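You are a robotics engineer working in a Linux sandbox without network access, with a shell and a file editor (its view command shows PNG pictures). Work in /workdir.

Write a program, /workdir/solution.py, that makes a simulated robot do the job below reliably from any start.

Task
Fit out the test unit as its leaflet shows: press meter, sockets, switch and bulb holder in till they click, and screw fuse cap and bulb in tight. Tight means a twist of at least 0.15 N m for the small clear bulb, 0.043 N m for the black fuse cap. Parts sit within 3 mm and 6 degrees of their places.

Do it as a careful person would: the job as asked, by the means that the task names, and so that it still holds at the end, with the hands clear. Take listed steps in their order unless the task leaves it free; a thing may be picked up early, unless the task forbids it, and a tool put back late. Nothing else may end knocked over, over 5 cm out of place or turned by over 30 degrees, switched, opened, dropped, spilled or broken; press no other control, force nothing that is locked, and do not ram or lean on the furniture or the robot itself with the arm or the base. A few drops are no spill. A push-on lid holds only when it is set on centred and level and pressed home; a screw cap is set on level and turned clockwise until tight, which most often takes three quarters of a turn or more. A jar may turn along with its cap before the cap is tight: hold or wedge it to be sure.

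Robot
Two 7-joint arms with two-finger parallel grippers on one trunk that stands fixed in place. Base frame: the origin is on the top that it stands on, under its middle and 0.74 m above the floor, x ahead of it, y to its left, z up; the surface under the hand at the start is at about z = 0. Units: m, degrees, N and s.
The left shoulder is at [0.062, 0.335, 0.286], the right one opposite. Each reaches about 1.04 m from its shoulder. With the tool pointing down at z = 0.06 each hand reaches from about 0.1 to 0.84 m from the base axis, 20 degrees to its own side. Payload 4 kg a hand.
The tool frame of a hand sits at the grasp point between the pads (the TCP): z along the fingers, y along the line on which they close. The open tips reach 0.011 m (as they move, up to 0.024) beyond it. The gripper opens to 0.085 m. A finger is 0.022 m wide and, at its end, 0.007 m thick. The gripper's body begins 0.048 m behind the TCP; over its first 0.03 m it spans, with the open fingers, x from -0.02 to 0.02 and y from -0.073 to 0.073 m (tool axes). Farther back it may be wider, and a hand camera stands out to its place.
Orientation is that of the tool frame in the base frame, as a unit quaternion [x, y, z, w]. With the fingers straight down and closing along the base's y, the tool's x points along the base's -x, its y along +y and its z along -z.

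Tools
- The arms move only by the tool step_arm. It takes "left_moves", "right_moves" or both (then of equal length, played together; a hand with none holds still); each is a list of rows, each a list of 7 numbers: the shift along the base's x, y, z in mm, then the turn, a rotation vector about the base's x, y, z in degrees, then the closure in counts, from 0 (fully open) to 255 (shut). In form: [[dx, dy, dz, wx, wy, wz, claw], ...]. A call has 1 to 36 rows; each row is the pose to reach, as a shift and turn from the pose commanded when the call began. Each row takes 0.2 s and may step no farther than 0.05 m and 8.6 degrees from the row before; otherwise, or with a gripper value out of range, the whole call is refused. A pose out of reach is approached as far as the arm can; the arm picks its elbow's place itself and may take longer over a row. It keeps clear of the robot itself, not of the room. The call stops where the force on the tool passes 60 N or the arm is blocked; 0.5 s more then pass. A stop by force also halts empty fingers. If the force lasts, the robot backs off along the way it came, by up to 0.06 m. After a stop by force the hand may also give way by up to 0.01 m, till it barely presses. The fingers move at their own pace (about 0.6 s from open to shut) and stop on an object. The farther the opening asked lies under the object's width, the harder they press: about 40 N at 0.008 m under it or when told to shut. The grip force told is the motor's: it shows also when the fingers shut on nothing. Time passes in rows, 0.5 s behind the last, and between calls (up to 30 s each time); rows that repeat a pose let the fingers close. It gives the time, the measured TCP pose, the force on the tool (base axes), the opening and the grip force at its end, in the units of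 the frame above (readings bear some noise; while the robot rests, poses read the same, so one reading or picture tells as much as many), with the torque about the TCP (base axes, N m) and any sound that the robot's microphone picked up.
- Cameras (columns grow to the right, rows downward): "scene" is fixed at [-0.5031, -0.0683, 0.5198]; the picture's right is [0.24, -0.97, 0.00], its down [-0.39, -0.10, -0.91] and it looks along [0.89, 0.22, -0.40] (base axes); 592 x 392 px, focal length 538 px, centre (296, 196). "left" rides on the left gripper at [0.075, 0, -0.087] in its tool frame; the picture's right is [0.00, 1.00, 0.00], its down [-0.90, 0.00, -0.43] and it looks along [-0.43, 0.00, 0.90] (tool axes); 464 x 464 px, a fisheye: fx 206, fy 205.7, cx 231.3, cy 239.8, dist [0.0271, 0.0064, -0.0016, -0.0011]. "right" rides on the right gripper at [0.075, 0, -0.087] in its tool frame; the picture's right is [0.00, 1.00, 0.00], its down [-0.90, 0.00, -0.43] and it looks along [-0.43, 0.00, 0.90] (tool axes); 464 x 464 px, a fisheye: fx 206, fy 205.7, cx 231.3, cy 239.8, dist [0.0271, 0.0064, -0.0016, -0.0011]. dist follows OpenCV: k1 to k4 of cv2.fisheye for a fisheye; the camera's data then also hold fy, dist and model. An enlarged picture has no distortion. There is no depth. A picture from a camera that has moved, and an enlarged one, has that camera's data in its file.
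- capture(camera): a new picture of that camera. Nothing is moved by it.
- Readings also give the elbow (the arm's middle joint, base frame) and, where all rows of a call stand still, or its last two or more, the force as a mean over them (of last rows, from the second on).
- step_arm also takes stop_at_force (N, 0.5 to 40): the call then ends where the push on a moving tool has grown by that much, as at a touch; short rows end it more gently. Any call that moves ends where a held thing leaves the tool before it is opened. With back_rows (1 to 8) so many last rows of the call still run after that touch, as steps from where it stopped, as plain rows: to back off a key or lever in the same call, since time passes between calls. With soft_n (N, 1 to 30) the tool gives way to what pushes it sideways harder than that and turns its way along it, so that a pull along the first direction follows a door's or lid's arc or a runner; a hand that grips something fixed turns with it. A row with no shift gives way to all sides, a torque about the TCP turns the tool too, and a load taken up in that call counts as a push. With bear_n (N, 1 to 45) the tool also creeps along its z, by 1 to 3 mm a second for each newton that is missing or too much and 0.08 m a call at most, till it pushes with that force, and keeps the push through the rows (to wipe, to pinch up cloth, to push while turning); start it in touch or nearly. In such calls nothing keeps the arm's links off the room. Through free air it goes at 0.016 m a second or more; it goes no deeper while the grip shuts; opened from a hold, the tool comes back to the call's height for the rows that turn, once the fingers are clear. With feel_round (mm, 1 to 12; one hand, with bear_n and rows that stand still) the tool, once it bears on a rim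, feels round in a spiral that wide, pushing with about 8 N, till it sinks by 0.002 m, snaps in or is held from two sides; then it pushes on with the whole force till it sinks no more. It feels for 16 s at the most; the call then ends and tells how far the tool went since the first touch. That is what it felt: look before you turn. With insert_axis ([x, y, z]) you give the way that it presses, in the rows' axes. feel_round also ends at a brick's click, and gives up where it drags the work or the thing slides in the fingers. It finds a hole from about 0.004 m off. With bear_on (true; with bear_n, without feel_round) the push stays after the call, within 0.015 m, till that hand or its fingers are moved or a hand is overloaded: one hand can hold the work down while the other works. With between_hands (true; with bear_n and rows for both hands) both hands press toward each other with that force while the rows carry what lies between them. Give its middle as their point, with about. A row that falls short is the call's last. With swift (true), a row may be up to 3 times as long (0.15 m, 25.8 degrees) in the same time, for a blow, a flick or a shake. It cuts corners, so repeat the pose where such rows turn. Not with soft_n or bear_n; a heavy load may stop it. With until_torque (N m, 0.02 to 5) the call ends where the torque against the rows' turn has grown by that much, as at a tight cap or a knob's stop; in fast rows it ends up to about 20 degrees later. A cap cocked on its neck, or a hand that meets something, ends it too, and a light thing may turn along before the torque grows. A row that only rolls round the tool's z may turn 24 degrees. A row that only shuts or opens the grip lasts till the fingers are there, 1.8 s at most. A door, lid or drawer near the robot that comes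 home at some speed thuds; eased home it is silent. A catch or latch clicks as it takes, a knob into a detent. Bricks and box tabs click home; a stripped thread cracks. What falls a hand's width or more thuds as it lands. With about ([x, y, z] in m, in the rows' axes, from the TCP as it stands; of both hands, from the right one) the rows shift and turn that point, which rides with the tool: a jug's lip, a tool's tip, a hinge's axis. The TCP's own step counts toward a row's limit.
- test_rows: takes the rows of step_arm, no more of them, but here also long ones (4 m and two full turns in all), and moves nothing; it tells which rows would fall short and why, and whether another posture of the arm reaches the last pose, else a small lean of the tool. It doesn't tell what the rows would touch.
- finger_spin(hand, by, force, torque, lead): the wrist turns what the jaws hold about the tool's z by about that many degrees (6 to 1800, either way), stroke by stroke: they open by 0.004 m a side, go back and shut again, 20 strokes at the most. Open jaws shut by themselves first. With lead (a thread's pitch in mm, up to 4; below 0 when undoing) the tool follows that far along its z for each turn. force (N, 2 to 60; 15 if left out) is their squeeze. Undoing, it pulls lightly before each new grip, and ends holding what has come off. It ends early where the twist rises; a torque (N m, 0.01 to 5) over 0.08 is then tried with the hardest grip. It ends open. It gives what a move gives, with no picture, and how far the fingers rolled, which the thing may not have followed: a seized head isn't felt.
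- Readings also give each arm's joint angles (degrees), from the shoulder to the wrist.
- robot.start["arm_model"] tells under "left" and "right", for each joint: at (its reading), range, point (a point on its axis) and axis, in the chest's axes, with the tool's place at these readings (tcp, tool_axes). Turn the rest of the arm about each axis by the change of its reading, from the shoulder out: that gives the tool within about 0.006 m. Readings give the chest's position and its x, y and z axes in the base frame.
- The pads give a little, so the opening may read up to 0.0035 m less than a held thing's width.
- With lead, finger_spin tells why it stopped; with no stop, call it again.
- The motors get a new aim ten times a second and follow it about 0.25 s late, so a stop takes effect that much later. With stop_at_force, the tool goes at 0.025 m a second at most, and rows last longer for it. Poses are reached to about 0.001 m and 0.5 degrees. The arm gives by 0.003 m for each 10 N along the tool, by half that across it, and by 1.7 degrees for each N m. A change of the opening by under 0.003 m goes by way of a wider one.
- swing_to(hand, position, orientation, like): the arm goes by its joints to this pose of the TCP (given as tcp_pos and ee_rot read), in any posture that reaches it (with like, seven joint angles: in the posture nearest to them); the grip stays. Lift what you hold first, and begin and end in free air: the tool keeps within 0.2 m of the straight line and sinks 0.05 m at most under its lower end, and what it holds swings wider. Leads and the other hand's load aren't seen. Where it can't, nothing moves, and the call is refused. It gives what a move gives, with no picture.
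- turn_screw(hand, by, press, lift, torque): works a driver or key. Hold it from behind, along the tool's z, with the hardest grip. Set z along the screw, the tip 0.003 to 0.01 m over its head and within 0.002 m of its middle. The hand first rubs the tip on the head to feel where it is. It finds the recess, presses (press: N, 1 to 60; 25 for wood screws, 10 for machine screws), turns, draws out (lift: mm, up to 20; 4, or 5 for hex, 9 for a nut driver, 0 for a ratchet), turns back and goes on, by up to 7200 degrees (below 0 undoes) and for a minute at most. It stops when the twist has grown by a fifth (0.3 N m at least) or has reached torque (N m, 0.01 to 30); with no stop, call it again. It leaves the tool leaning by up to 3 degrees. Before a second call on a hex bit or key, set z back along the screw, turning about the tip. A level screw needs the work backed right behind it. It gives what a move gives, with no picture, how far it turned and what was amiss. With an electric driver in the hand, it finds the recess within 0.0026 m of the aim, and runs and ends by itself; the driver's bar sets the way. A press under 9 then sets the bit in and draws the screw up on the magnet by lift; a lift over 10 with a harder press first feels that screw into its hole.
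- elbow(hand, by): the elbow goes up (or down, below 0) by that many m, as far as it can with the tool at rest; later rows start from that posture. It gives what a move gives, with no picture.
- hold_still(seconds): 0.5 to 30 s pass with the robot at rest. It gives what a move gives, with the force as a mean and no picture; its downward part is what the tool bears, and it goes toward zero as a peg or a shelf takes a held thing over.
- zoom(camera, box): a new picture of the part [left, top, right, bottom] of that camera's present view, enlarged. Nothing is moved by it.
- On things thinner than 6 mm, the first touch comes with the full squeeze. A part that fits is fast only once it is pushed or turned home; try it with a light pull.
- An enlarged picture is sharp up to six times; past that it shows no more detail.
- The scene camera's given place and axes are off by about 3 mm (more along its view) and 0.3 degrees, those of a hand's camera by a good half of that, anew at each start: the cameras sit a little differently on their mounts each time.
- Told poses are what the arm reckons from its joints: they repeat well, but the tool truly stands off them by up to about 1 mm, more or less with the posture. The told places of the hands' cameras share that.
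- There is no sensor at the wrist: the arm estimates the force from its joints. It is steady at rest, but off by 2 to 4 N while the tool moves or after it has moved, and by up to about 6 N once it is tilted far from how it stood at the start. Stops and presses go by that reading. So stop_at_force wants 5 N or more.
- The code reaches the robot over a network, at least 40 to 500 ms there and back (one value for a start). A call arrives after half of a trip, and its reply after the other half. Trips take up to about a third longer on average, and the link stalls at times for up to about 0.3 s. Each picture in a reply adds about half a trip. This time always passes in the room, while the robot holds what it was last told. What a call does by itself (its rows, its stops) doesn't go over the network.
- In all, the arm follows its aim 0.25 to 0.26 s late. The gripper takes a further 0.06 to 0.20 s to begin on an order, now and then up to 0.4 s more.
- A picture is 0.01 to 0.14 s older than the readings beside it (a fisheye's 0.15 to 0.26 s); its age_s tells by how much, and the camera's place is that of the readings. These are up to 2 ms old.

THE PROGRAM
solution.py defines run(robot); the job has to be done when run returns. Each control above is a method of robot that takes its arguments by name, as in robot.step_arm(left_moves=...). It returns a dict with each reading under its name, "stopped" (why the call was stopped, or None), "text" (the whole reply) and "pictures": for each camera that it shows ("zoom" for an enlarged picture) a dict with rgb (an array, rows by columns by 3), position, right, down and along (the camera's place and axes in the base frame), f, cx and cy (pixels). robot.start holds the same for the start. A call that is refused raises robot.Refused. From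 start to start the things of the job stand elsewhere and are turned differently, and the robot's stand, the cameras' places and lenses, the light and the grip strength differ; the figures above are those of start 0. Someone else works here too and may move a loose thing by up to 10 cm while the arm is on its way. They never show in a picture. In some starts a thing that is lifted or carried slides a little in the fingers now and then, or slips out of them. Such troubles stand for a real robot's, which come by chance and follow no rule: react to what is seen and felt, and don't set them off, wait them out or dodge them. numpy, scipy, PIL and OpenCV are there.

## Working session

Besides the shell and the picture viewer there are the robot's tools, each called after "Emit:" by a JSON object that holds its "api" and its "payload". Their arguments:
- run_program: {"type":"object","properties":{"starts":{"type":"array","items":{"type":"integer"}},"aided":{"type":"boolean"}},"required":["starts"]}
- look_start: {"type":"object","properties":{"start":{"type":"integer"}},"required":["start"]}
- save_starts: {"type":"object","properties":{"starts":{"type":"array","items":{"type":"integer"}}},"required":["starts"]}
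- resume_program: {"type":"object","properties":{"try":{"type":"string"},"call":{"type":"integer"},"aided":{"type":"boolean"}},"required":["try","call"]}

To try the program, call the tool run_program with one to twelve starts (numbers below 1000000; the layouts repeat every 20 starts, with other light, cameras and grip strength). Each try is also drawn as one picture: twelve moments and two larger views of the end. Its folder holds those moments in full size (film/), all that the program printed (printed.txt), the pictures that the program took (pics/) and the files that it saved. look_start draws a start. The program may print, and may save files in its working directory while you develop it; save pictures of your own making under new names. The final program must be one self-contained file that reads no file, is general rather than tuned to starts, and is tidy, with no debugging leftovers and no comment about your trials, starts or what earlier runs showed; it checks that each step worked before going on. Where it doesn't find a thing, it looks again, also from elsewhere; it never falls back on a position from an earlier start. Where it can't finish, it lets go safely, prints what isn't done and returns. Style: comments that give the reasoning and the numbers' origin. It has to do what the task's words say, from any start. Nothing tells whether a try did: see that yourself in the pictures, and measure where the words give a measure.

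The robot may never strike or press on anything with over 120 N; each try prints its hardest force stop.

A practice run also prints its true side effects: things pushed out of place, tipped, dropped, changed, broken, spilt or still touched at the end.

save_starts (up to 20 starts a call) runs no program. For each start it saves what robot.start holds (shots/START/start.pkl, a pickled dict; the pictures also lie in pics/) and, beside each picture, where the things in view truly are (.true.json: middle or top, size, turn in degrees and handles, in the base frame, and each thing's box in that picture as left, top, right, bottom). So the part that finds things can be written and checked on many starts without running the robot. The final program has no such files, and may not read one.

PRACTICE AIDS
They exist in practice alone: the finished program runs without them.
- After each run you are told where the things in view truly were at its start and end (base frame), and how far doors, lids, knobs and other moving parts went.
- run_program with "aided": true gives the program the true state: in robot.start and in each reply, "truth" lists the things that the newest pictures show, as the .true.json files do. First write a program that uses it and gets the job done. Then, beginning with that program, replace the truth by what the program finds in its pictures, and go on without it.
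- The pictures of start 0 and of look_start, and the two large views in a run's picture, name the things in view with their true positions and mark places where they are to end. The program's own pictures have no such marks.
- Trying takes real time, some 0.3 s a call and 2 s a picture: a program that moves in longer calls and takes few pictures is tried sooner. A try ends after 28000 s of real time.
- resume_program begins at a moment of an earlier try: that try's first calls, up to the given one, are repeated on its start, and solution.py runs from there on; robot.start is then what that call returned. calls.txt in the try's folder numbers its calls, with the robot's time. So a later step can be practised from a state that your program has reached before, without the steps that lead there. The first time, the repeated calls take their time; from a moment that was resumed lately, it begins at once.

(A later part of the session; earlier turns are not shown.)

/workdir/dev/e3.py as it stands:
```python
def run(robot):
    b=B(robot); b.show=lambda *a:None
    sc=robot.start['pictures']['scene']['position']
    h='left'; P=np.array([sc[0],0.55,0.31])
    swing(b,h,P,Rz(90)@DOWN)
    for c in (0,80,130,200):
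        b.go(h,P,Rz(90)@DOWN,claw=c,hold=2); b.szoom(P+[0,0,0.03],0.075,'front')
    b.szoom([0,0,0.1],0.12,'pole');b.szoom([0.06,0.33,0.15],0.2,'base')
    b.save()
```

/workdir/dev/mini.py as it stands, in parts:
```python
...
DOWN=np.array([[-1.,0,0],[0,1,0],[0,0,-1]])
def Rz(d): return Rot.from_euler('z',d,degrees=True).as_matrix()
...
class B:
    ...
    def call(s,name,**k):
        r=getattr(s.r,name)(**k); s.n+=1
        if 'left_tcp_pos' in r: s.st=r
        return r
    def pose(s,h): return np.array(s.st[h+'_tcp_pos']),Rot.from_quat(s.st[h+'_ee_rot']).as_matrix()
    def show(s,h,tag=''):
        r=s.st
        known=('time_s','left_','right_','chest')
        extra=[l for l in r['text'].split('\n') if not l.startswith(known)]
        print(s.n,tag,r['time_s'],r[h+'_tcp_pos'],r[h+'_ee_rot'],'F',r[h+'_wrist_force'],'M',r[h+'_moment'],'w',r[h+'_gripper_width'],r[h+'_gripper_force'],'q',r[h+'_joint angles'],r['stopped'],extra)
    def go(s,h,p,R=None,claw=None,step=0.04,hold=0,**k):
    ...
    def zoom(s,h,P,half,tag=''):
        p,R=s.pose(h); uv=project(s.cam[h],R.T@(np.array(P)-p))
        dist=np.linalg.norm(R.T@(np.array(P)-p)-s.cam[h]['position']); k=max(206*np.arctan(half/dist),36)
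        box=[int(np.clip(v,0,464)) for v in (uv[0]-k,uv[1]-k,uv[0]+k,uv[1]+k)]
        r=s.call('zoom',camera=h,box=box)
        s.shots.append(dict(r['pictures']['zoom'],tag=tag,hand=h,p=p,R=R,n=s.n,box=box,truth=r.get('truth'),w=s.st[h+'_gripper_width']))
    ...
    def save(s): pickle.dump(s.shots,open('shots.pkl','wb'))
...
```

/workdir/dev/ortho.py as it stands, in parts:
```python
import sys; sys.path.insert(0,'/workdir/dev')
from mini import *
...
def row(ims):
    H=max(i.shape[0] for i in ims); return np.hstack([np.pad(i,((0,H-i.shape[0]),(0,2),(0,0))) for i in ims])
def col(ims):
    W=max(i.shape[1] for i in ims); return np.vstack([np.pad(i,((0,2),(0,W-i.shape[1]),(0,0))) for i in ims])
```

View /workdir/view/a.png

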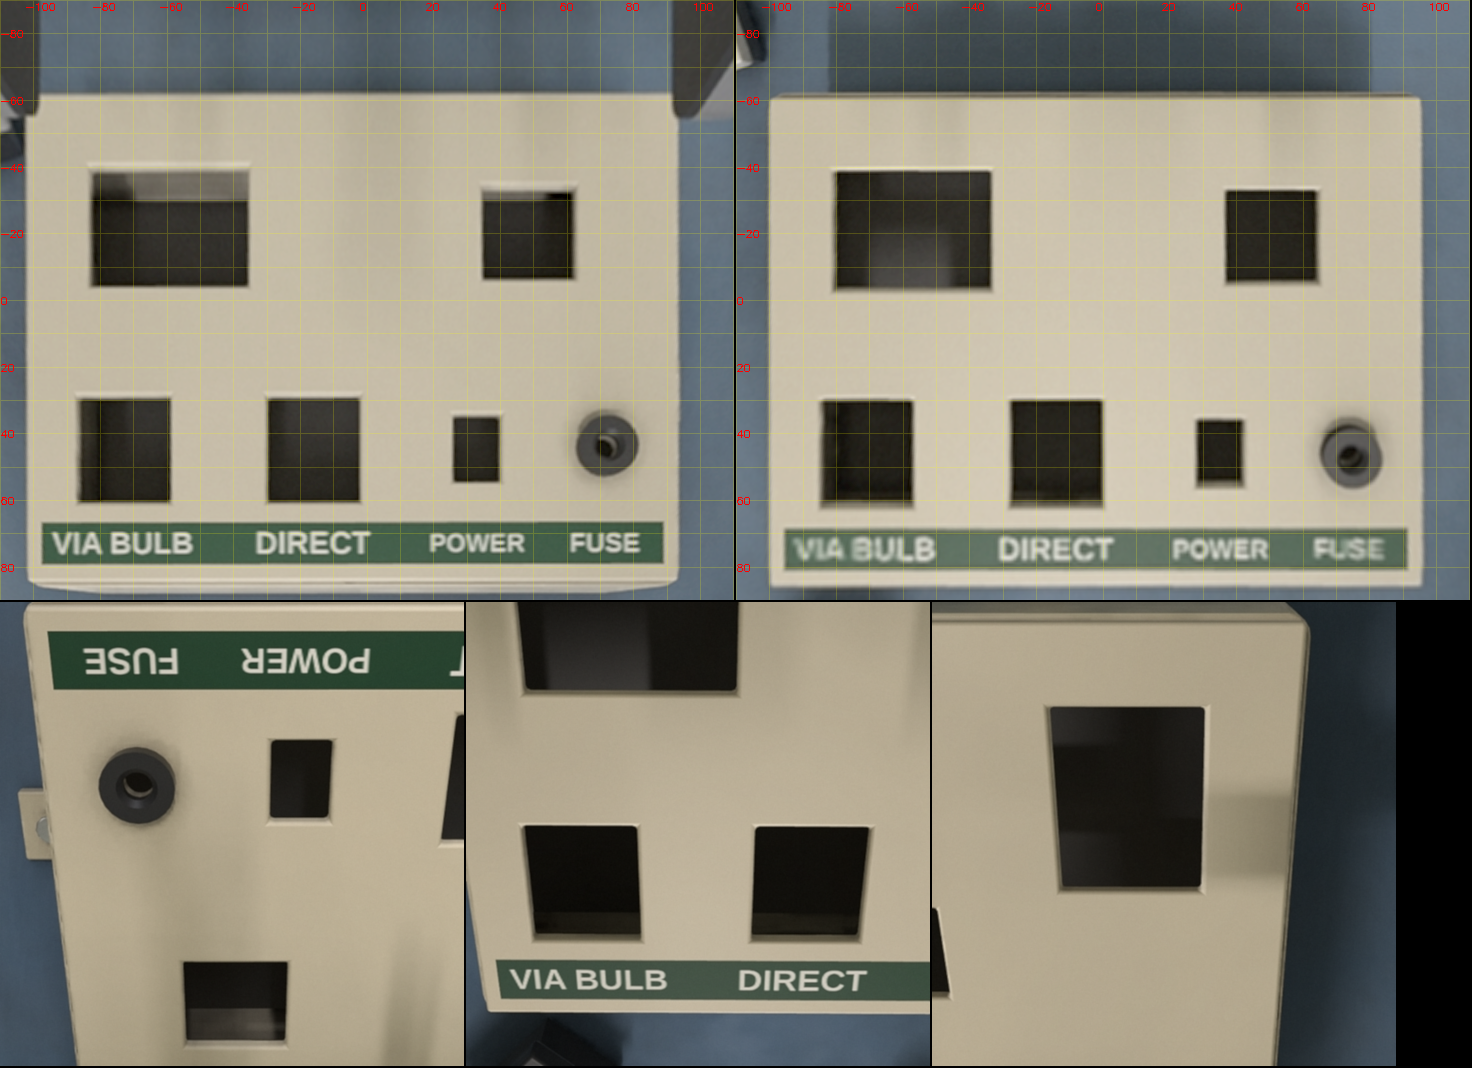

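```bash
cd /workdir; cat > dev/meas.py <<'E'
import sys; sys.path.insert(0,'/workdir/dev')
from ortho import *
from scipy.spatial import ConvexHull
from scipy.optimize import least_squares
from scipy.ndimage import gaussian_filter1d
def T6(v):
    T=np.eye(4); T[:3,3]=np.array(v[:3])/1000; T[:3,:3]=Rot.from_rotvec(v[3:],degrees=True).as_matrix(); return T
def camT(c):
    T=np.eye(4); T[:3,3]=c['position']; T[:3,:3]=Rot.from_matrix(np.stack([c['right'],c['down'],c['along']],1)).as_matrix(); return T
def proj(c,T,P):
    d=(P-T[:3,3])@T[:3,:3]; return d[:,:2]/d[:,2:]*c['f']+[c['cx']-.5,c['cy']-.5]
def box(w,d,z0,z1,x=0,y=0,r=0): return dict(v=np.array([[x+a*(w/2-r),y+b*(d/2-r),z] for a in(-1,1) for b in(-1,1) for z in(z0+r,z1-r)])/1000,r=r/1000)
def lathe(prof,x=0,y=0,n=40):
    a=np.arange(n)*2*np.pi/n
    return dict(v=np.vstack([np.stack([x+d/2*np.cos(a),y+d/2*np.sin(a),a*0+z],1) for d,z in prof])/1000,r=0)
def ball(d,z): return lathe([(d*np.cos(t),z+d/2*np.sin(t)) for t in np.radians(np.arange(-85,86,10))])
def hole(*a): return dict(box(*a),hole=True)
def topo(s):
    H=ConvexHull(s['v']); E=[]
    for i,nb in enumerate(H.neighbors):
        for k,j in enumerate(nb):
            if j>i and H.equations[i,:3]@H.equations[j,:3]<0.9999: E.append([*np.delete(H.simplices[i],k),i,j])
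    E=np.array(E); N=H.equations[:,:3]*([-1,-1,1] if s.get('hole') else 1)
    return E,N,np.unique(np.round(H.equations,7),axis=0)
def contour(M,eye,sp):
    tp=[topo(s) for s in M]; out=[]; off=0
    for k,(s,(E,N,_)) in enumerate(zip(M,tp)):
        a,b=s['v'][E[:,0]],s['v'][E[:,1]]; v=eye-a
        sil=np.sum(N[E[:,2]]*v,1)*np.sum(N[E[:,3]]*v,1)<0
        e=E[sil]; L=np.linalg.norm(np.cross((b-a)[sil],v[sil]/np.linalg.norm(v[sil],axis=1)[:,None]),axis=1); cs=np.r_[0,np.cumsum(L)]
        at=np.arange(sp/2,cs[-1],sp); i=np.searchsorted(cs,at)-1; t=(at-cs[i])/L[i]; e=e[i]
        a,b=s['v'][e[:,0]],s['v'][e[:,1]]; P=a+(b-a)*t[:,None]
        n=np.cross(b-a,eye-P); n/=np.linalg.norm(n,axis=1)[:,None]; n*=np.sign(np.sum(n*(P-s['v'].mean(0)),1))[:,None]
        Q=P+n*s['r']; vis=np.ones(len(P),bool)
        for j,(o,(_,_,eq)) in enumerate(zip(M,tp)):
            if j==k or o.get('hole') or s.get('hole') or o.get('clear'): continue
            d0=(Q+n*0.00002)@eq[:,:3].T+eq[:,3]-o['r']+1e-5; dd=(eye-Q)@eq[:,:3].T; tt=-d0/dd
            lo=np.where(dd<0,tt,0.001).max(1); hi=np.where(dd>0,tt,1).min(1); vis&=lo>hi
        if s.get('skip'): vis[:]=False
        out.append(np.c_[e[:,0]+off,e[:,1]+off,t,n,np.full(len(t),k)][vis]); off+=len(s['v'])
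    return np.vstack(out)
def pts(M,C):
    V=np.vstack([s['v'] for s in M]); r=np.array([s['r'] for s in M])
    a,b=V[C[:,0].astype(int)],V[C[:,1].astype(int)]
    return a+(b-a)*C[:,2:3]+C[:,3:6]*r[C[:,6].astype(int),None]
def edges(c,p,n,rng):
    im=c['rgb'].astype(np.float32); im=np.dstack([im.mean(2),1.5*(im[...,2]-im[...,0]),im[...,1]-im[...,0]])
    s=np.arange(-rng-3,rng+3.01,.5); t=np.c_[-n[:,1],n[:,0]]; pr=0
    for k in(-2,-1,0,1,2):
        m=(p[:,None]+n[:,None]*s[None,:,None]+k*t[:,None]).astype(np.float32); pr=pr+cv2.remap(im,m[...,0],m[...,1],cv2.INTER_LINEAR,borderMode=cv2.BORDER_REPLICATE)/5
    g=np.linalg.norm(gaussian_filter1d(pr,1.5,axis=1,order=1),axis=2)*2
    pk=(g[:,1:-1]>g[:,:-2])&(g[:,1:-1]>=g[:,2:]); i=np.argmax(pk*np.sqrt(g[:,1:-1])*np.exp(-(s[1:-1]/rng)**2),1)+1; r=np.arange(len(p))
    a,b,d=g[r,i-1],g[r,i],g[r,i+1]; o=s[i]+.25*(a-d)/np.minimum(a-2*b+d,-1e-6)
    return o,(b>1.5)&(abs(o)<rng)&(p.min(1)>4)&(p.max(1)<459)
def ap(T,P): return P@T[:3,:3].T+T[:3,3]
def measure(S,build,dims,pose,mount=None,free=None,sp=0.001,pv=0.15,rngs=(14,8,4,3,3),out='view/a.png',show=6,sc=1):
    names=list(dims) if free is None else free; nv=len(S)
    x=np.r_[[dims[k] for k in names],pose,np.zeros(6) if mount is None else mount,np.zeros(3*nv)].astype(float); x0=x.copy(); k=len(names)
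    sig=np.r_[np.full(k,3),30,30,0.7,30,[1.5]*3+[.2]*3 if mount is None else [.05]*3+[.01]*3,np.full(3*nv,pv)]
    def un(x):
        M=build(**{**dims,**dict(zip(names,x))}); O=T6([*x[k:k+3],0,0,x[k+3]])
        return M,[np.linalg.inv(O)@T6([*x[k+10+3*i:k+13+3*i],0,0,0])@c['T']@T6(x[k+4:k+10]) for i,c in enumerate(S)]
    for c in S: c['T']=camT(c)
    for rng in rngs:
        M,Ts=un(x); D=[]
        for c,T in zip(S,Ts):
            C=contour(M,T[:3,3],sp); P=pts(M,C); p=proj(c,T,P); t=proj(c,T,P+1e-4*np.cross(C[:,3:6],T[:3,3]-P))-p; n=np.c_[-t[:,1],t[:,0]]; n/=np.linalg.norm(n,axis=1)[:,None]
            o,ok=edges(c,p,n,rng); D.append((C[ok],(p+n*o[:,None])[ok],n[ok],p))
        def res(x):
            M,Ts=un(x)
            return np.concatenate([np.sum((proj(c,T,pts(M,C))-q)*n,1) for c,T,(C,q,n,_) in zip(S,Ts,D)])
        for it in range(3):
            r=res(x); J=np.stack([(res(x+1e-3*e)-r)/1e-3 for e in np.eye(len(x))],1) if it==0 else J
            w=1/(1+(r/(rng/4))**2)/4
            x=x-np.linalg.solve(J.T@(J*w[:,None])+np.diag(1/sig**2),J.T@(w*r)+(x-x0)/sig**2)
    print({a:round(float(b),2) for a,b in zip(names,x)},'pose',np.round(x[k:k+4],2),'mount',np.round(x[k+4:k+10],2),'pv',np.round(x[k+10:].std(),2),'med px',np.round(np.median(abs(r)),2))
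    ims=[]
    for c,(C,q,n,p) in list(zip(S,D))[:show]:
        im=(255*(c['rgb'][...,::-1]/255.)**.7).astype(np.uint8).copy()
        for a in p: cv2.circle(im,tuple(np.round(a).astype(int)),1,(0,255,0),-1)
        ims.append(cv2.resize(im,None,fx=sc,fy=sc,interpolation=cv2.INTER_AREA))
    return x,ims
E
cat > dev/m1.py <<'E'
from meas import *
S=pickle.load(open('/workdir/runs/005_start11/shots.pkl','rb'))
def unit(W,D,H,d1,d2,mx,my,mw,md,hx,hy,hw,hd,bx,by,bw,bd,wx,wy,sx,sy,sw,sd,fx,fy,fd,fh,lx,ly,lw,ld):
    return [box(W,D,0,H,r=1),hole(mw,md,H-d2,H-d1,mx,my),hole(hw,hd,H-d2,H-d1,hx,hy),hole(bw,bd,H-d2,H-d1,bx,by),hole(bw,bd,H-d2,H-d1,wx,wy),hole(sw,sd,H-d2,H-d1,sx,sy),lathe([(fd,H),(fd,H+fh)],fx,fy),box(lw,ld,H,H+.2,lx,ly)]
d=dict(W=200,D=150,H=56,d1=1,d2=2.5,mx=-56,my=34.5,mw=48.6,md=36.6,hx=54,hy=32,hw=28.6,hd=28.6,bx=-70,by=-34,bw=28.6,bd=32.6,wx=-12,wy=-34,sx=39,sy=-34,sw=14,sd=20,fx=78,fy=-34,fd=18,fh=4,lx=0,ly=-63,lw=190,ld=12.5)
x,ims=measure(S[:21],unit,d,[358,103.5,0,-90],sp=.003,show=21)
print(np.round(x[-63:].reshape(-1,3).T,2))
E
time python3 dev/m1.py; python3 - <<'E'
import sys; sys.path.insert(0,'dev')
from ortho import *
S=pickle.load(open('runs/005_start11/shots.pkl','rb'))
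cv2.imwrite('view/a.png',col([row([S[i]['rgb'][...,::-1] for i in k]) for k in ((21,28,30,32),(34,43,55,63))]))
E
```

```text
{'W': 199.99, 'D': 149.73, 'H': 60.89, 'd1': 0.7, 'd2': 2.99, 'mx': -56.06, 'my': 34.29, 'mw': 48.72, 'md': 36.72, 'hx': 53.87, 'hy': 32.29, 'hw': 28.74, 'hd': 28.65, 'bx': -70.05, 'by': -33.71, 'bw': 28.73, 'bd': 32.64, 'wx': -12.13, 'wy': -33.7, 'sx': 37.87, 'sy': -33.7, 'sw': 14.75, 'sd': 20.62, 'fx': 76.83, 'fy': -33.64, 'fd': 17.79, 'fh': 4.17, 'lx': -0.14, 'ly': -62.67, 'lw': 189.68, 'ld': 12.77} pose [358.39 103.37  -0.81 -90.01] mount [-0.61 -0.   -4.06  0.   -0.13  0.08] pv 0.1 med px 0.24
[[-0.02  0.    0.45  0.15 -0.1  -0.05 -0.02  0.04  0.1   0.13  0.02 -0.22
   0.11 -0.11 -0.19  0.06 -0.02  0.07 -0.15 -0.02 -0.21]
 [ 0.07  0.08  0.04  0.04 -0.02 -0.08  0.04 -0.05 -0.03 -0.   -0.04 -0.03
  -0.11 -0.02 -0.07  0.16  0.1  -0.06  0.    0.04 -0.07]
 [ 0.03 -0.1  -0.06 -0.13 -0.    0.07 -0.03 -0.01  0.05  0.01  0.01  0.05
   0.05  0.07 -0.05  0.17 -0.06  0.1  -0.06  0.04 -0.1 ]]
real	0m3.638s
user	0m4.110s
sys	0m0.240s
```

View /workdir/view/a.png

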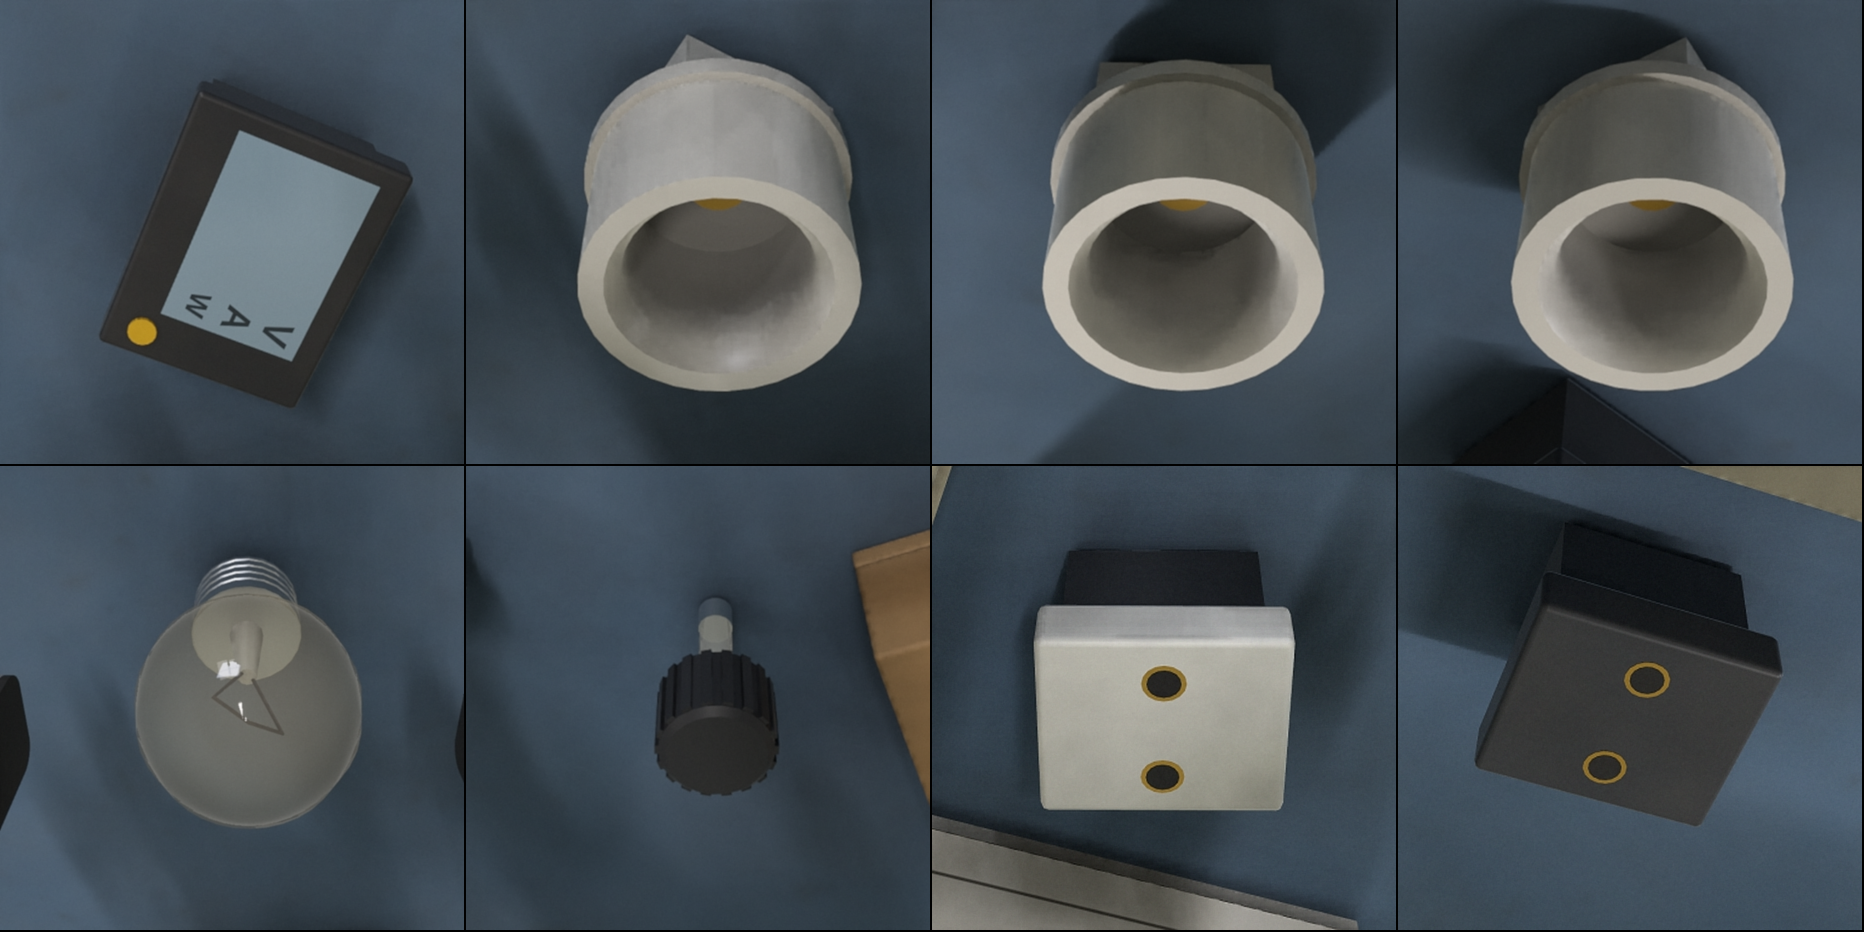

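```bash
cd /workdir; cat > dev/m2.py <<'E'
from meas import *
S=pickle.load(open('/workdir/runs/005_start11/shots.pkl','rb')); S0=pickle.load(open('/workdir/runs/004_start11/shots.pkl','rb'))
def G(t,*more): return [c for c in S if c['tag']==t]+[c for c in S0 if c['tag'] in more]
mt=[-0.61,0,-4.06,0,-.13,.08]; I=[]
def holder(fw,fh,cd,ch,td,H,di): return [box(fw,fw,0,fh),lathe([(cd,fh),(cd,ch)]),lathe([(td,ch),(td,H)]),lathe([(di,H),(di,H+.05)])]
x,i=measure(G('holder','holderside'),holder,dict(fw=28,fh=12,cd=42,ch=16,td=39,H=38,di=32),[184,51,0,39],mt,show=9); I+=[i[1],i[-1]]
def bulb(gd,gz,cd,z0,z1): return [dict(ball(gd,gz),clear=1),lathe([(cd,z0),(cd,z1)])]
x,i=measure(G('bulb','bulbside'),bulb,dict(gd=45,gz=51.5,cd=26.4,z0=3,z1=26),[240,-72,0,0],mt,show=9); I+=[i[1],i[-1]]
def fuse(cd,z0,z1,H,td,fd): return [lathe([(cd,z0),(cd,z1),(td,H)]),lathe([(fd,0),(fd,z0)])]
x,i=measure(G('fuse','fuseside'),fuse,dict(cd=16,z0=20,z1=32,H=33,td=13.5,fd=5.2),[399,-195,0,0],mt,show=9,sp=.0007); I+=[i[1],i[-1]]
def sw(bw,bd,z0,z1,fw,fd,rw,rd,H,r): return [box(bw,bd,0,z0),box(fw,fd,z0,z1,r=r),box(rw,rd,z1-2,H,r=.8)]
x,i=measure(G('switch','switchside'),sw,dict(bw=14,bd=20,z0=16,z1=24,fw=19,fd=25,rw=11,rd=17,H=26,r=.8),[373,-240,0,-139],mt,show=9); I+=[i[1],i[-1]]
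def so(bw,bd,z0,H,fw,fd,px,pd,pi,r): return [box(bw,bd,0,z0),box(fw,fd,z0,H,r=r)]+[lathe([(pd,H),(pd,H+.1)],s*px) for s in(-1,1)]+[lathe([(pi,H+.1),(pi,H+.2)],s*px) for s in(-1,1)]
d=dict(bw=28,bd=32,z0=21,H=29,fw=35,fd=39,px=9.5,pd=6.6,pi=4.8,r=.8)
x,i=measure(G('white'),so,d,[458,247,0,-161],None,rngs=(25,14,8,4,3,3)); I+=[i[1]]
x,i=measure(G('black'),so,d,[374,264,0,-90],x[len(d)+4:len(d)+10]); I+=[i[3]]
def me(bw,bd,z0,H,fw,fd,dw,dd,dx,dy,bx,by,bb,bh): return [box(bw,bd,0,z0),box(fw,fd,z0,H,r=.8),box(dw,dd,H,H+.2,dx,dy),lathe([(bb,H),(bb,H+bh)],bx,by)]
x,i=measure(G('meter')[:1]+[c for c in S0 if c['tag']=='meter'][:0],me,dict(bw=48,bd=36,z0=20,H=28,fw=55,fd=43,dw=38,dd=28,dx=-3,dy=2,bx=22,by=-15,bb=5,bh=1),[212,201,0,-43],mt,free=['H','dw','dd','dx','dy','bx','by','bb']); I+=[i[0]]
def st(W,D,H,ax,ad,bx,bd): return [box(W,D,0,H,r=.8),lathe([(ad,H),(ad,H+.05)],ax),lathe([(bd,H),(bd,H+.05)],bx)]
x,i=measure(G('stand','stand'),st,dict(W=96,D=48,H=26,ax=24,ad=28,bx=-30,bd=7),[420,-123,0,-90],mt); I+=[i[0]]
cv2.imwrite('/workdir/view/a.png',col([row(I[k:k+4]) for k in(0,4,8)]))
E
time python3 dev/m2.py
```

```text
{'fw': 26.64, 'fh': 12.26, 'cd': 42.75, 'ch': 16.26, 'td': 39.77, 'H': 38.99, 'di': 32.49} pose [184.21  51.41  -0.    41.42] mount [-0.75  0.03 -4.02 -0.01 -0.15  0.08] pv 0.25 med px 0.58
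{'gd': 44.71, 'gz': 54.69, 'cd': 26.08, 'z0': 5.94, 'z1': 28.04} pose [ 2.3899e+02 -7.0220e+01  4.4000e-01  1.8000e-01] mount [-0.59 -0.06 -4.03  0.   -0.13  0.08] pv 0.24 med px 0.53
{'cd': 16.21, 'z0': 20.49, 'z1': 34.1, 'H': 33.0, 'td': 13.5, 'fd': 4.82} pose [ 398.24 -194.42    1.48    2.6 ] mount [-0.62 -0.02 -4.05  0.   -0.13  0.08] pv 0.09 med px 1.07
{'bw': 11.93, 'bd': 19.62, 'z0': 15.63, 'z1': 23.0, 'fw': 18.38, 'fd': 22.95, 'rw': 12.33, 'rd': 19.79, 'H': 26.22, 'r': -1.73} pose [ 372.86 -239.03    0.44 -138.96] mount [-0.66  0.01 -4.06 -0.   -0.14  0.08] pv 0.08 med px 0.27
{'bw': 28.03, 'bd': 32.17, 'z0': 18.58, 'H': 27.6, 'fw': 35.15, 'fd': 39.16, 'px': 9.51, 'pd': 6.81, 'pi': 6.81, 'r': 1.36} pose [ 4.5853e+02  2.4722e+02 -2.0000e-02 -1.6057e+02] mount [ 0.03 -0.16 -0.13  0.13  0.07  0.05] pv 0.08 med px 0.13
{'bw': 28.14, 'bd': 32.17, 'z0': 17.21, 'H': 27.72, 'fw': 35.01, 'fd': 39.11, 'px': 9.47, 'pd': 5.91, 'pi': 5.87, 'r': 2.23} pose [374.16 263.6    0.5  -90.18] mount [ 0.04 -0.18 -0.13  0.13  0.07  0.04] pv 0.1 med px 0.36
{'H': 30.0, 'dw': 40.71, 'dd': 28.51, 'dx': -3.76, 'dy': 1.91, 'bx': 21.68, 'by': -14.34, 'bb': 5.68} pose [212.71 202.33   0.25 -42.75] mount [-0.61 -0.   -4.06  0.   -0.13  0.08] pv 0.01 med px 0.06
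{'W': 96.1, 'D': 48.06, 'H': 26.48, 'ax': 23.98, 'ad': 27.79, 'bx': -29.99, 'bd': 6.93} pose [ 418.65 -121.36    3.29  -90.04] mount [-0.64 -0.05 -4.06  0.01 -0.13  0.08] pv 0.16 med px 0.15
real	0m6.243s
user	0m9.036s
sys	0m0.308s
```

View /workdir/view/a.png

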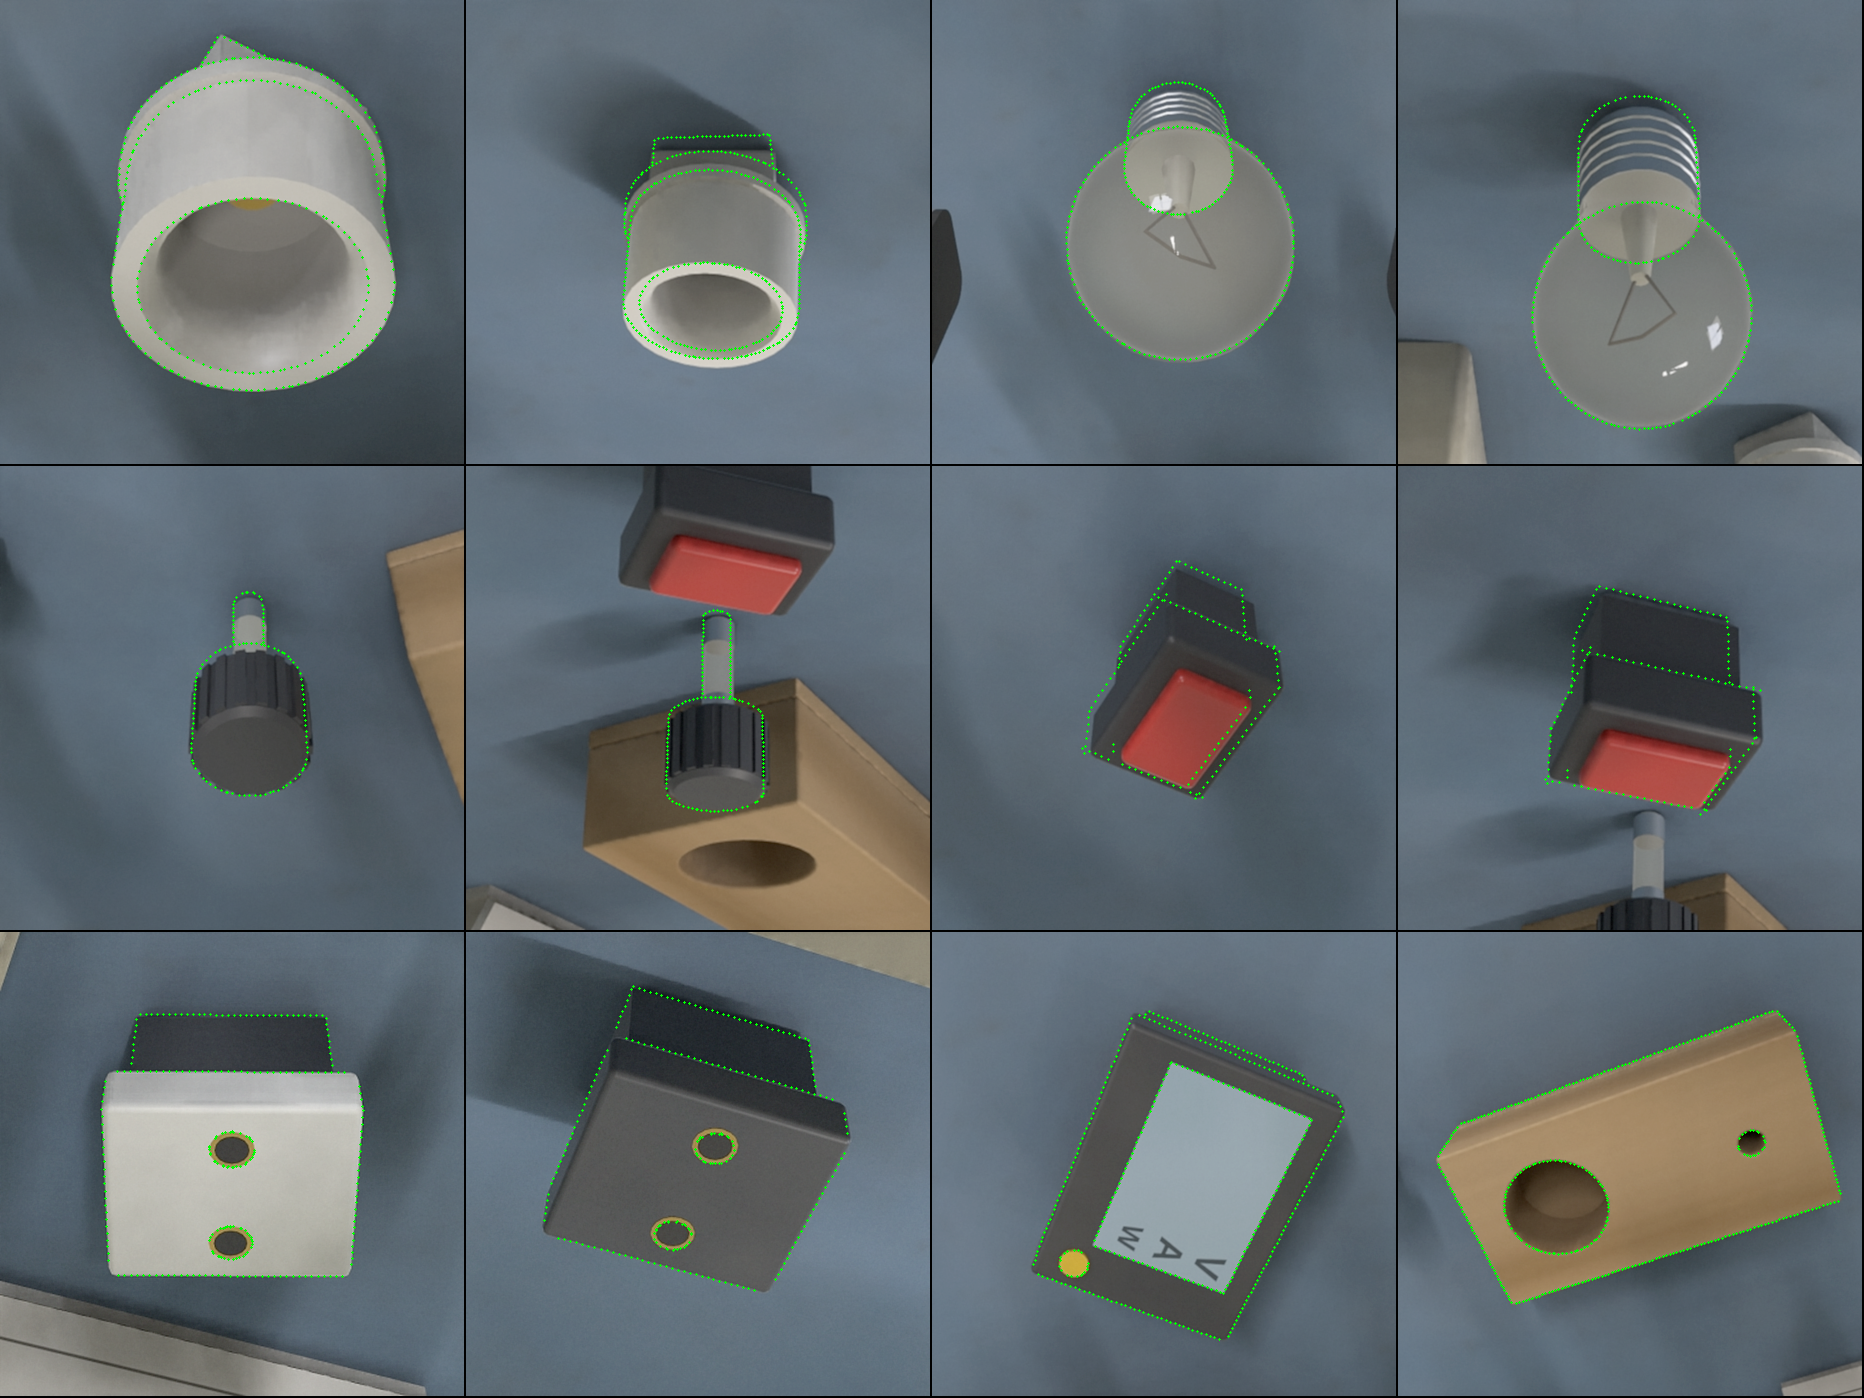

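```bash
cd /workdir; sed -i 's/^mt=\[-0.61,0,-4.06/mt=[-0.61,-1.6,-0.7/; s/z0=21,H=29,fw=35/z0=19,H=28,fw=35/' dev/m2.py; sed -i 's/rngs=(14,8,4,3,3)/rngs=(8,5,4,3,3,3)/' dev/meas.py; sed -i 's/box(rw,rd,z1-2,H,r=.8)/box(rw,rd,z1-.7,H,r=.6)/' dev/m2.py; sed -i 's/row(I\[k:k+4\]) for k in(0,4,8)/row([I[j] for j in k]) for k in((1,3,5),(6,7,10))/' dev/m2.py;  python3 dev/m2.py
```

```text
{'fw': 26.88, 'fh': 11.99, 'cd': 41.46, 'ch': 13.94, 'td': 39.09, 'H': 37.92, 'di': 30.92} pose [183.34  51.8    0.67  40.53] mount [-0.65 -1.59 -0.7   0.   -0.13  0.08] pv 0.11 med px 1.05
{'gd': 44.52, 'gz': 52.32, 'cd': 25.97, 'z0': 3.94, 'z1': 25.55} pose [ 2.3901e+02 -7.0020e+01  7.0000e-02  2.3700e+00] mount [-0.59 -1.6  -0.71  0.   -0.13  0.08] pv 0.07 med px 0.39
{'cd': 16.35, 'z0': 20.67, 'z1': 32.11, 'H': 33.28, 'td': 13.93, 'fd': 5.05} pose [ 3.9815e+02 -1.9418e+02  3.3000e-01  1.5100e+00] mount [-0.61 -1.6  -0.7  -0.   -0.13  0.08] pv 0.08 med px 1.01
{'bw': 12.12, 'bd': 21.74, 'z0': 16.12, 'z1': 21.71, 'fw': 18.34, 'fd': 23.11, 'rw': 12.1, 'rd': 18.21, 'H': 25.42, 'r': -1.92} pose [ 3.7269e+02 -2.3971e+02  7.0000e-02 -1.3888e+02] mount [-0.64 -1.61 -0.7   0.   -0.13  0.08] pv 0.07 med px 0.2
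{'bw': 28.09, 'bd': 32.1, 'z0': 18.41, 'H': 27.42, 'fw': 35.14, 'fd': 39.14, 'px': 9.51, 'pd': 6.81, 'pi': 6.81, 'r': 1.32} pose [ 4.5853e+02  2.4722e+02  3.0000e-02 -1.6058e+02] mount [ 0.07 -0.38  0.04  0.08  0.06  0.04] pv 0.08 med px 0.14
{'bw': 28.09, 'bd': 32.17, 'z0': 17.75, 'H': 27.11, 'fw': 34.78, 'fd': 38.87, 'px': 9.51, 'pd': 6.82, 'pi': 5.21, 'r': 1.1} pose [374.13 263.55   0.42 -90.21] mount [ 0.09 -0.39  0.04  0.08  0.06  0.04] pv 0.09 med px 0.18
{'H': 25.38, 'dw': 38.2, 'dd': 28.57, 'dx': -2.6, 'dy': 2.09, 'bx': 22.76, 'by': -14.63, 'bb': 7.6} pose [212.85 202.06   0.78 -42.74] mount [-0.61 -1.6  -0.7  -0.   -0.13  0.08] pv 0.02 med px 0.33
{'W': 95.95, 'D': 48.04, 'H': 26.03, 'ax': 23.93, 'ad': 27.73, 'bx': -29.95, 'bd': 6.89} pose [ 4.1861e+02 -1.2137e+02  3.6000e-01 -9.0040e+01] mount [-0.64 -1.61 -0.7   0.   -0.13  0.08] pv 0.15 med px 0.16
```

View /workdir/view/a.png

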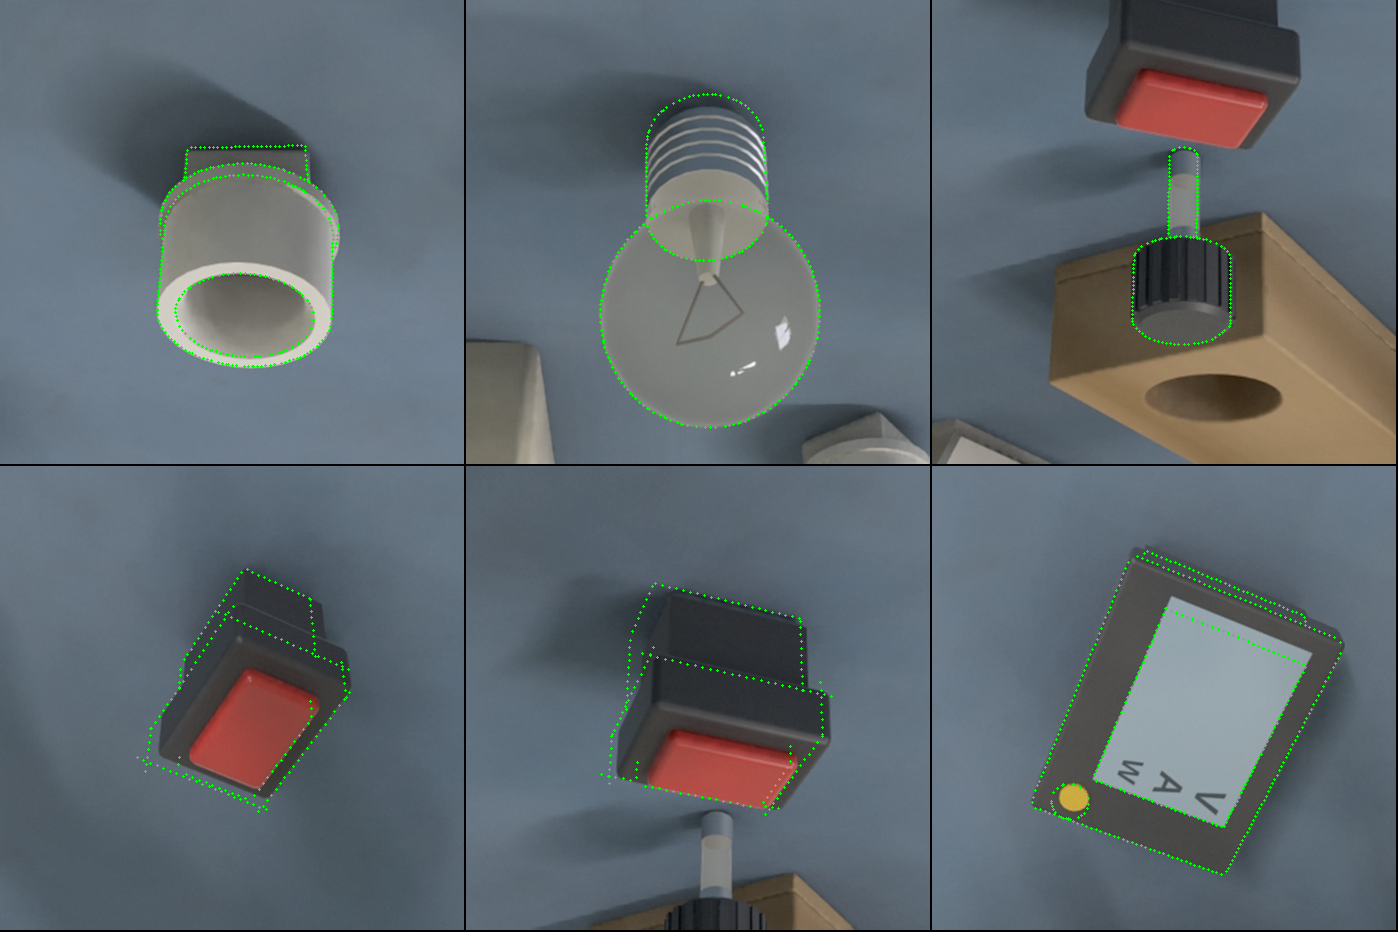

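```bash
cd /workdir
python3 - <<'E'
s=open('/workdir/dev/mini.py').read()
s=s.replace("print(s.n,tag,r['time_s'],r[h+'_tcp_pos'],r[h+'_ee_rot'],'F',r[h+'_wrist_force'],'M',r[h+'_moment'],'w',r[h+'_gripper_width'],r[h+'_gripper_force'],'q',r[h+'_joint angles'],r['stopped'],extra)",
"print(s.n,tag,r['time_s'],r[h+'_tcp_pos'],'F',r[h+'_wrist_force'],'M',r[h+'_moment'],'w',r[h+'_gripper_width'],r[h+'_gripper_force'],[e for e in extra if 'joints allow' not in e],file=open('log.txt','a'))")
open('/workdir/dev/mini.py','w').write(s)
E
cat > dev/e4.py <<'E'
def reach(w): return np.interp(w,[0,.018,.035,.052,.085],[.0239,.0241,.0231,.0206,.011])
def cnt(w): return int(np.interp(w,[0,.0182,.0348,.052,.0853],[255,200,150,100,0]))
def fine(b,h,p,R,n=3):
    for i in range(n): b.go(h,p,R)
def travel(b,h,p,y0,y1):
    n=int(abs(y1-y0)//150)+1; p0=b.pose(h)[0]
    for i in range(1,n+1): b.go(h,p0+(np.array(p)-p0)*i/n,Rz(y0+(y1-y0)*i/n)@DOWN)
def run(robot):
    b=B(robot); h='right'; H=0.0565
    U=lambda x,y:np.array([.3587+y/1000,.1035-x/1000,0]); Z=np.array([0,0,1.])
    try:
        b.go('left',[0.3,0.55,0.33])
        b.go(h,[.37,-.2,.2],Rz(-49)@DOWN); y=-49
        for name,P,yg,w,tip,hole,yi,depth in (('switch',[.3725,-.2395,0],-49,.019,.0175,(38,-34),0,.016),('fuse',[.39815,-.1942,0],-90,.016,.0225,(77,-34),-90,.0165),('holder',[.1834,.0517,0],-50.5,.039,.018,(54,32),0,.012),('bulb',[.239,-.070,0],-90,.0445,.042,(54,32),-90,-.02)):
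            P=np.array(P); gz=tip+reach(w); b.claw[h]=cnt(w+.012)
            travel(b,h,P+Z*.16,y,yg); R=Rz(yg)@DOWN
            fine(b,h,P+Z*(gz+.02),R,2); fine(b,h,P+Z*gz,R,2); b.zoom(h,P+Z*tip,.035,name)
            b.go(h,P+Z*gz,R,claw=255 if name!='bulb' else cnt(w-.005),hold=3); b.zoom(h,P+Z*tip,.035,name)
            b.go(h,P+Z*(gz+.11),R); T=U(*hole)
            travel(b,h,T+Z*(gz+.11),yg,yi); R=Rz(yi)@DOWN; y=yi
            b.zoom(h,T+Z*(tip+.11),.035,name)
            top={'fuse':.004,'bulb':.026}.get(name,0)
            fine(b,h,T+Z*(gz+H+top+.004),R); b.zoom(h,T+Z*(H+.015+top),.04,name)
            b.go(h,T+Z*(gz+H-depth-.003),R,step=.002,stop_at_force=7)
            b.zoom(h,T+Z*(H+top),.04,name)
            row=[0,0,0,0,0,0,b.claw[h]]
            if name in('switch','holder'):
                for f in (8,14,20,26,32,40):
                    r=b.call('step_arm',right_moves=[row]*6,bear_n=f); b.show(h,'bear %d'%f)
                    if 'click' in r['text']: break
                b.call('step_arm',right_moves=[[0,0,k,0,0,0,b.claw[h]] for k in range(1,15)],stop_at_force=f+8); b.show(h,'pull')
            else:
                r=b.call('step_arm',right_moves=[row]*6,bear_n=5); b.show(h,'bear')
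                for i in range(3):
                    r=b.call('finger_spin',hand=h,by=360,force=15,torque=.05 if name=='fuse' else .18,lead=1.5 if name=='fuse' else 3.6); b.show(h,'spin')
                    print([t for t in r['truth'] if name in t['name']],b.st[h+'_ee_rot'],file=open('log.txt','a'))
                    b.zoom(h,T+Z*(H+top+.01),.04,name)
            b.go(h,*b.pose(h),claw=cnt(w+.01),hold=2)
            b.go(h,b.pose(h)[0]+Z*.08,R); b.zoom(h,T+Z*(H+top),.04,name)
    finally:
        b.save()
E
cat dev/mini.py dev/e4.py > solution.py
```

```text
(no output)
```

Emit:
{"api": "run_program", "payload": {"starts": [11], "aided": true}}

```text
start 11: the program crashed; ended at 32 s after 26 calls; force stops 0; side effects: bt switch is still touched; picture: runs/007_start11/film.png
truly, at the start (base frame, m): panel meter middle [0.212, 0.201, 0.015], turned -43.0 degrees; black socket module middle [0.374, 0.264, 0.015], turned -90.0 degrees; white socket module middle [0.458, 0.247, 0.015], turned -161.0 degrees; red switch module middle [0.373, -0.24, 0.013], turned -139.0 degrees; black fuse cap middle [0.399, -0.195, 0.017], turned 170.0 degrees; white bulb holder middle [0.184, 0.051, 0.019], turned 39.0 degrees; small clear bulb middle [0.24, -0.072, 0.037], turned 37.0 degrees; bulb stand middle [0.42, -0.123, 0.013], turned -90.0 degrees; test unit leaflet middle [0.614, 0.102, 0.133], turned -90.0 degrees
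truly, at the end (base frame, m): panel meter middle [0.212, 0.201, 0.015], turned -43.0 degrees; black socket module middle [0.374, 0.264, 0.015], turned -90.0 degrees; white socket module middle [0.458, 0.247, 0.015], turned -161.0 degrees; red switch module middle [0.328, 0.071, 0.068], turned -90.0 degrees; black fuse cap middle [0.399, -0.195, 0.017], turned 170.0 degrees; white bulb holder middle [0.184, 0.051, 0.019], turned 39.0 degrees; small clear bulb middle [0.24, -0.072, 0.037], turned 37.0 degrees; bulb stand middle [0.42, -0.123, 0.013], turned -90.0 degrees; test unit leaflet middle [0.614, 0.102, 0.133], turned -90.0 degrees
Traceback (most recent call last):
  File "solution.py", line 110, in run
    b.call('step_arm',right_moves=[[0,0,k,0,0,0,b.claw[h]] for k in range(1,15)],stop_at_force=f+8); b.show(h,'pull')
    ~~~~~~^^^^^^^^^^^^^^^^^^^^^^^^^^^^^^^^^^^^^^^^^^^^^^^^^^^^^^^^^^^^^^^^^^^^^^^^^^^^^^^^^^^^^^^^^
  File "solution.py", line 23, in call
    r=getattr(s.r,name)(**k); s.n+=1
Refused: 48 is not a number from 0.5 to 40
```

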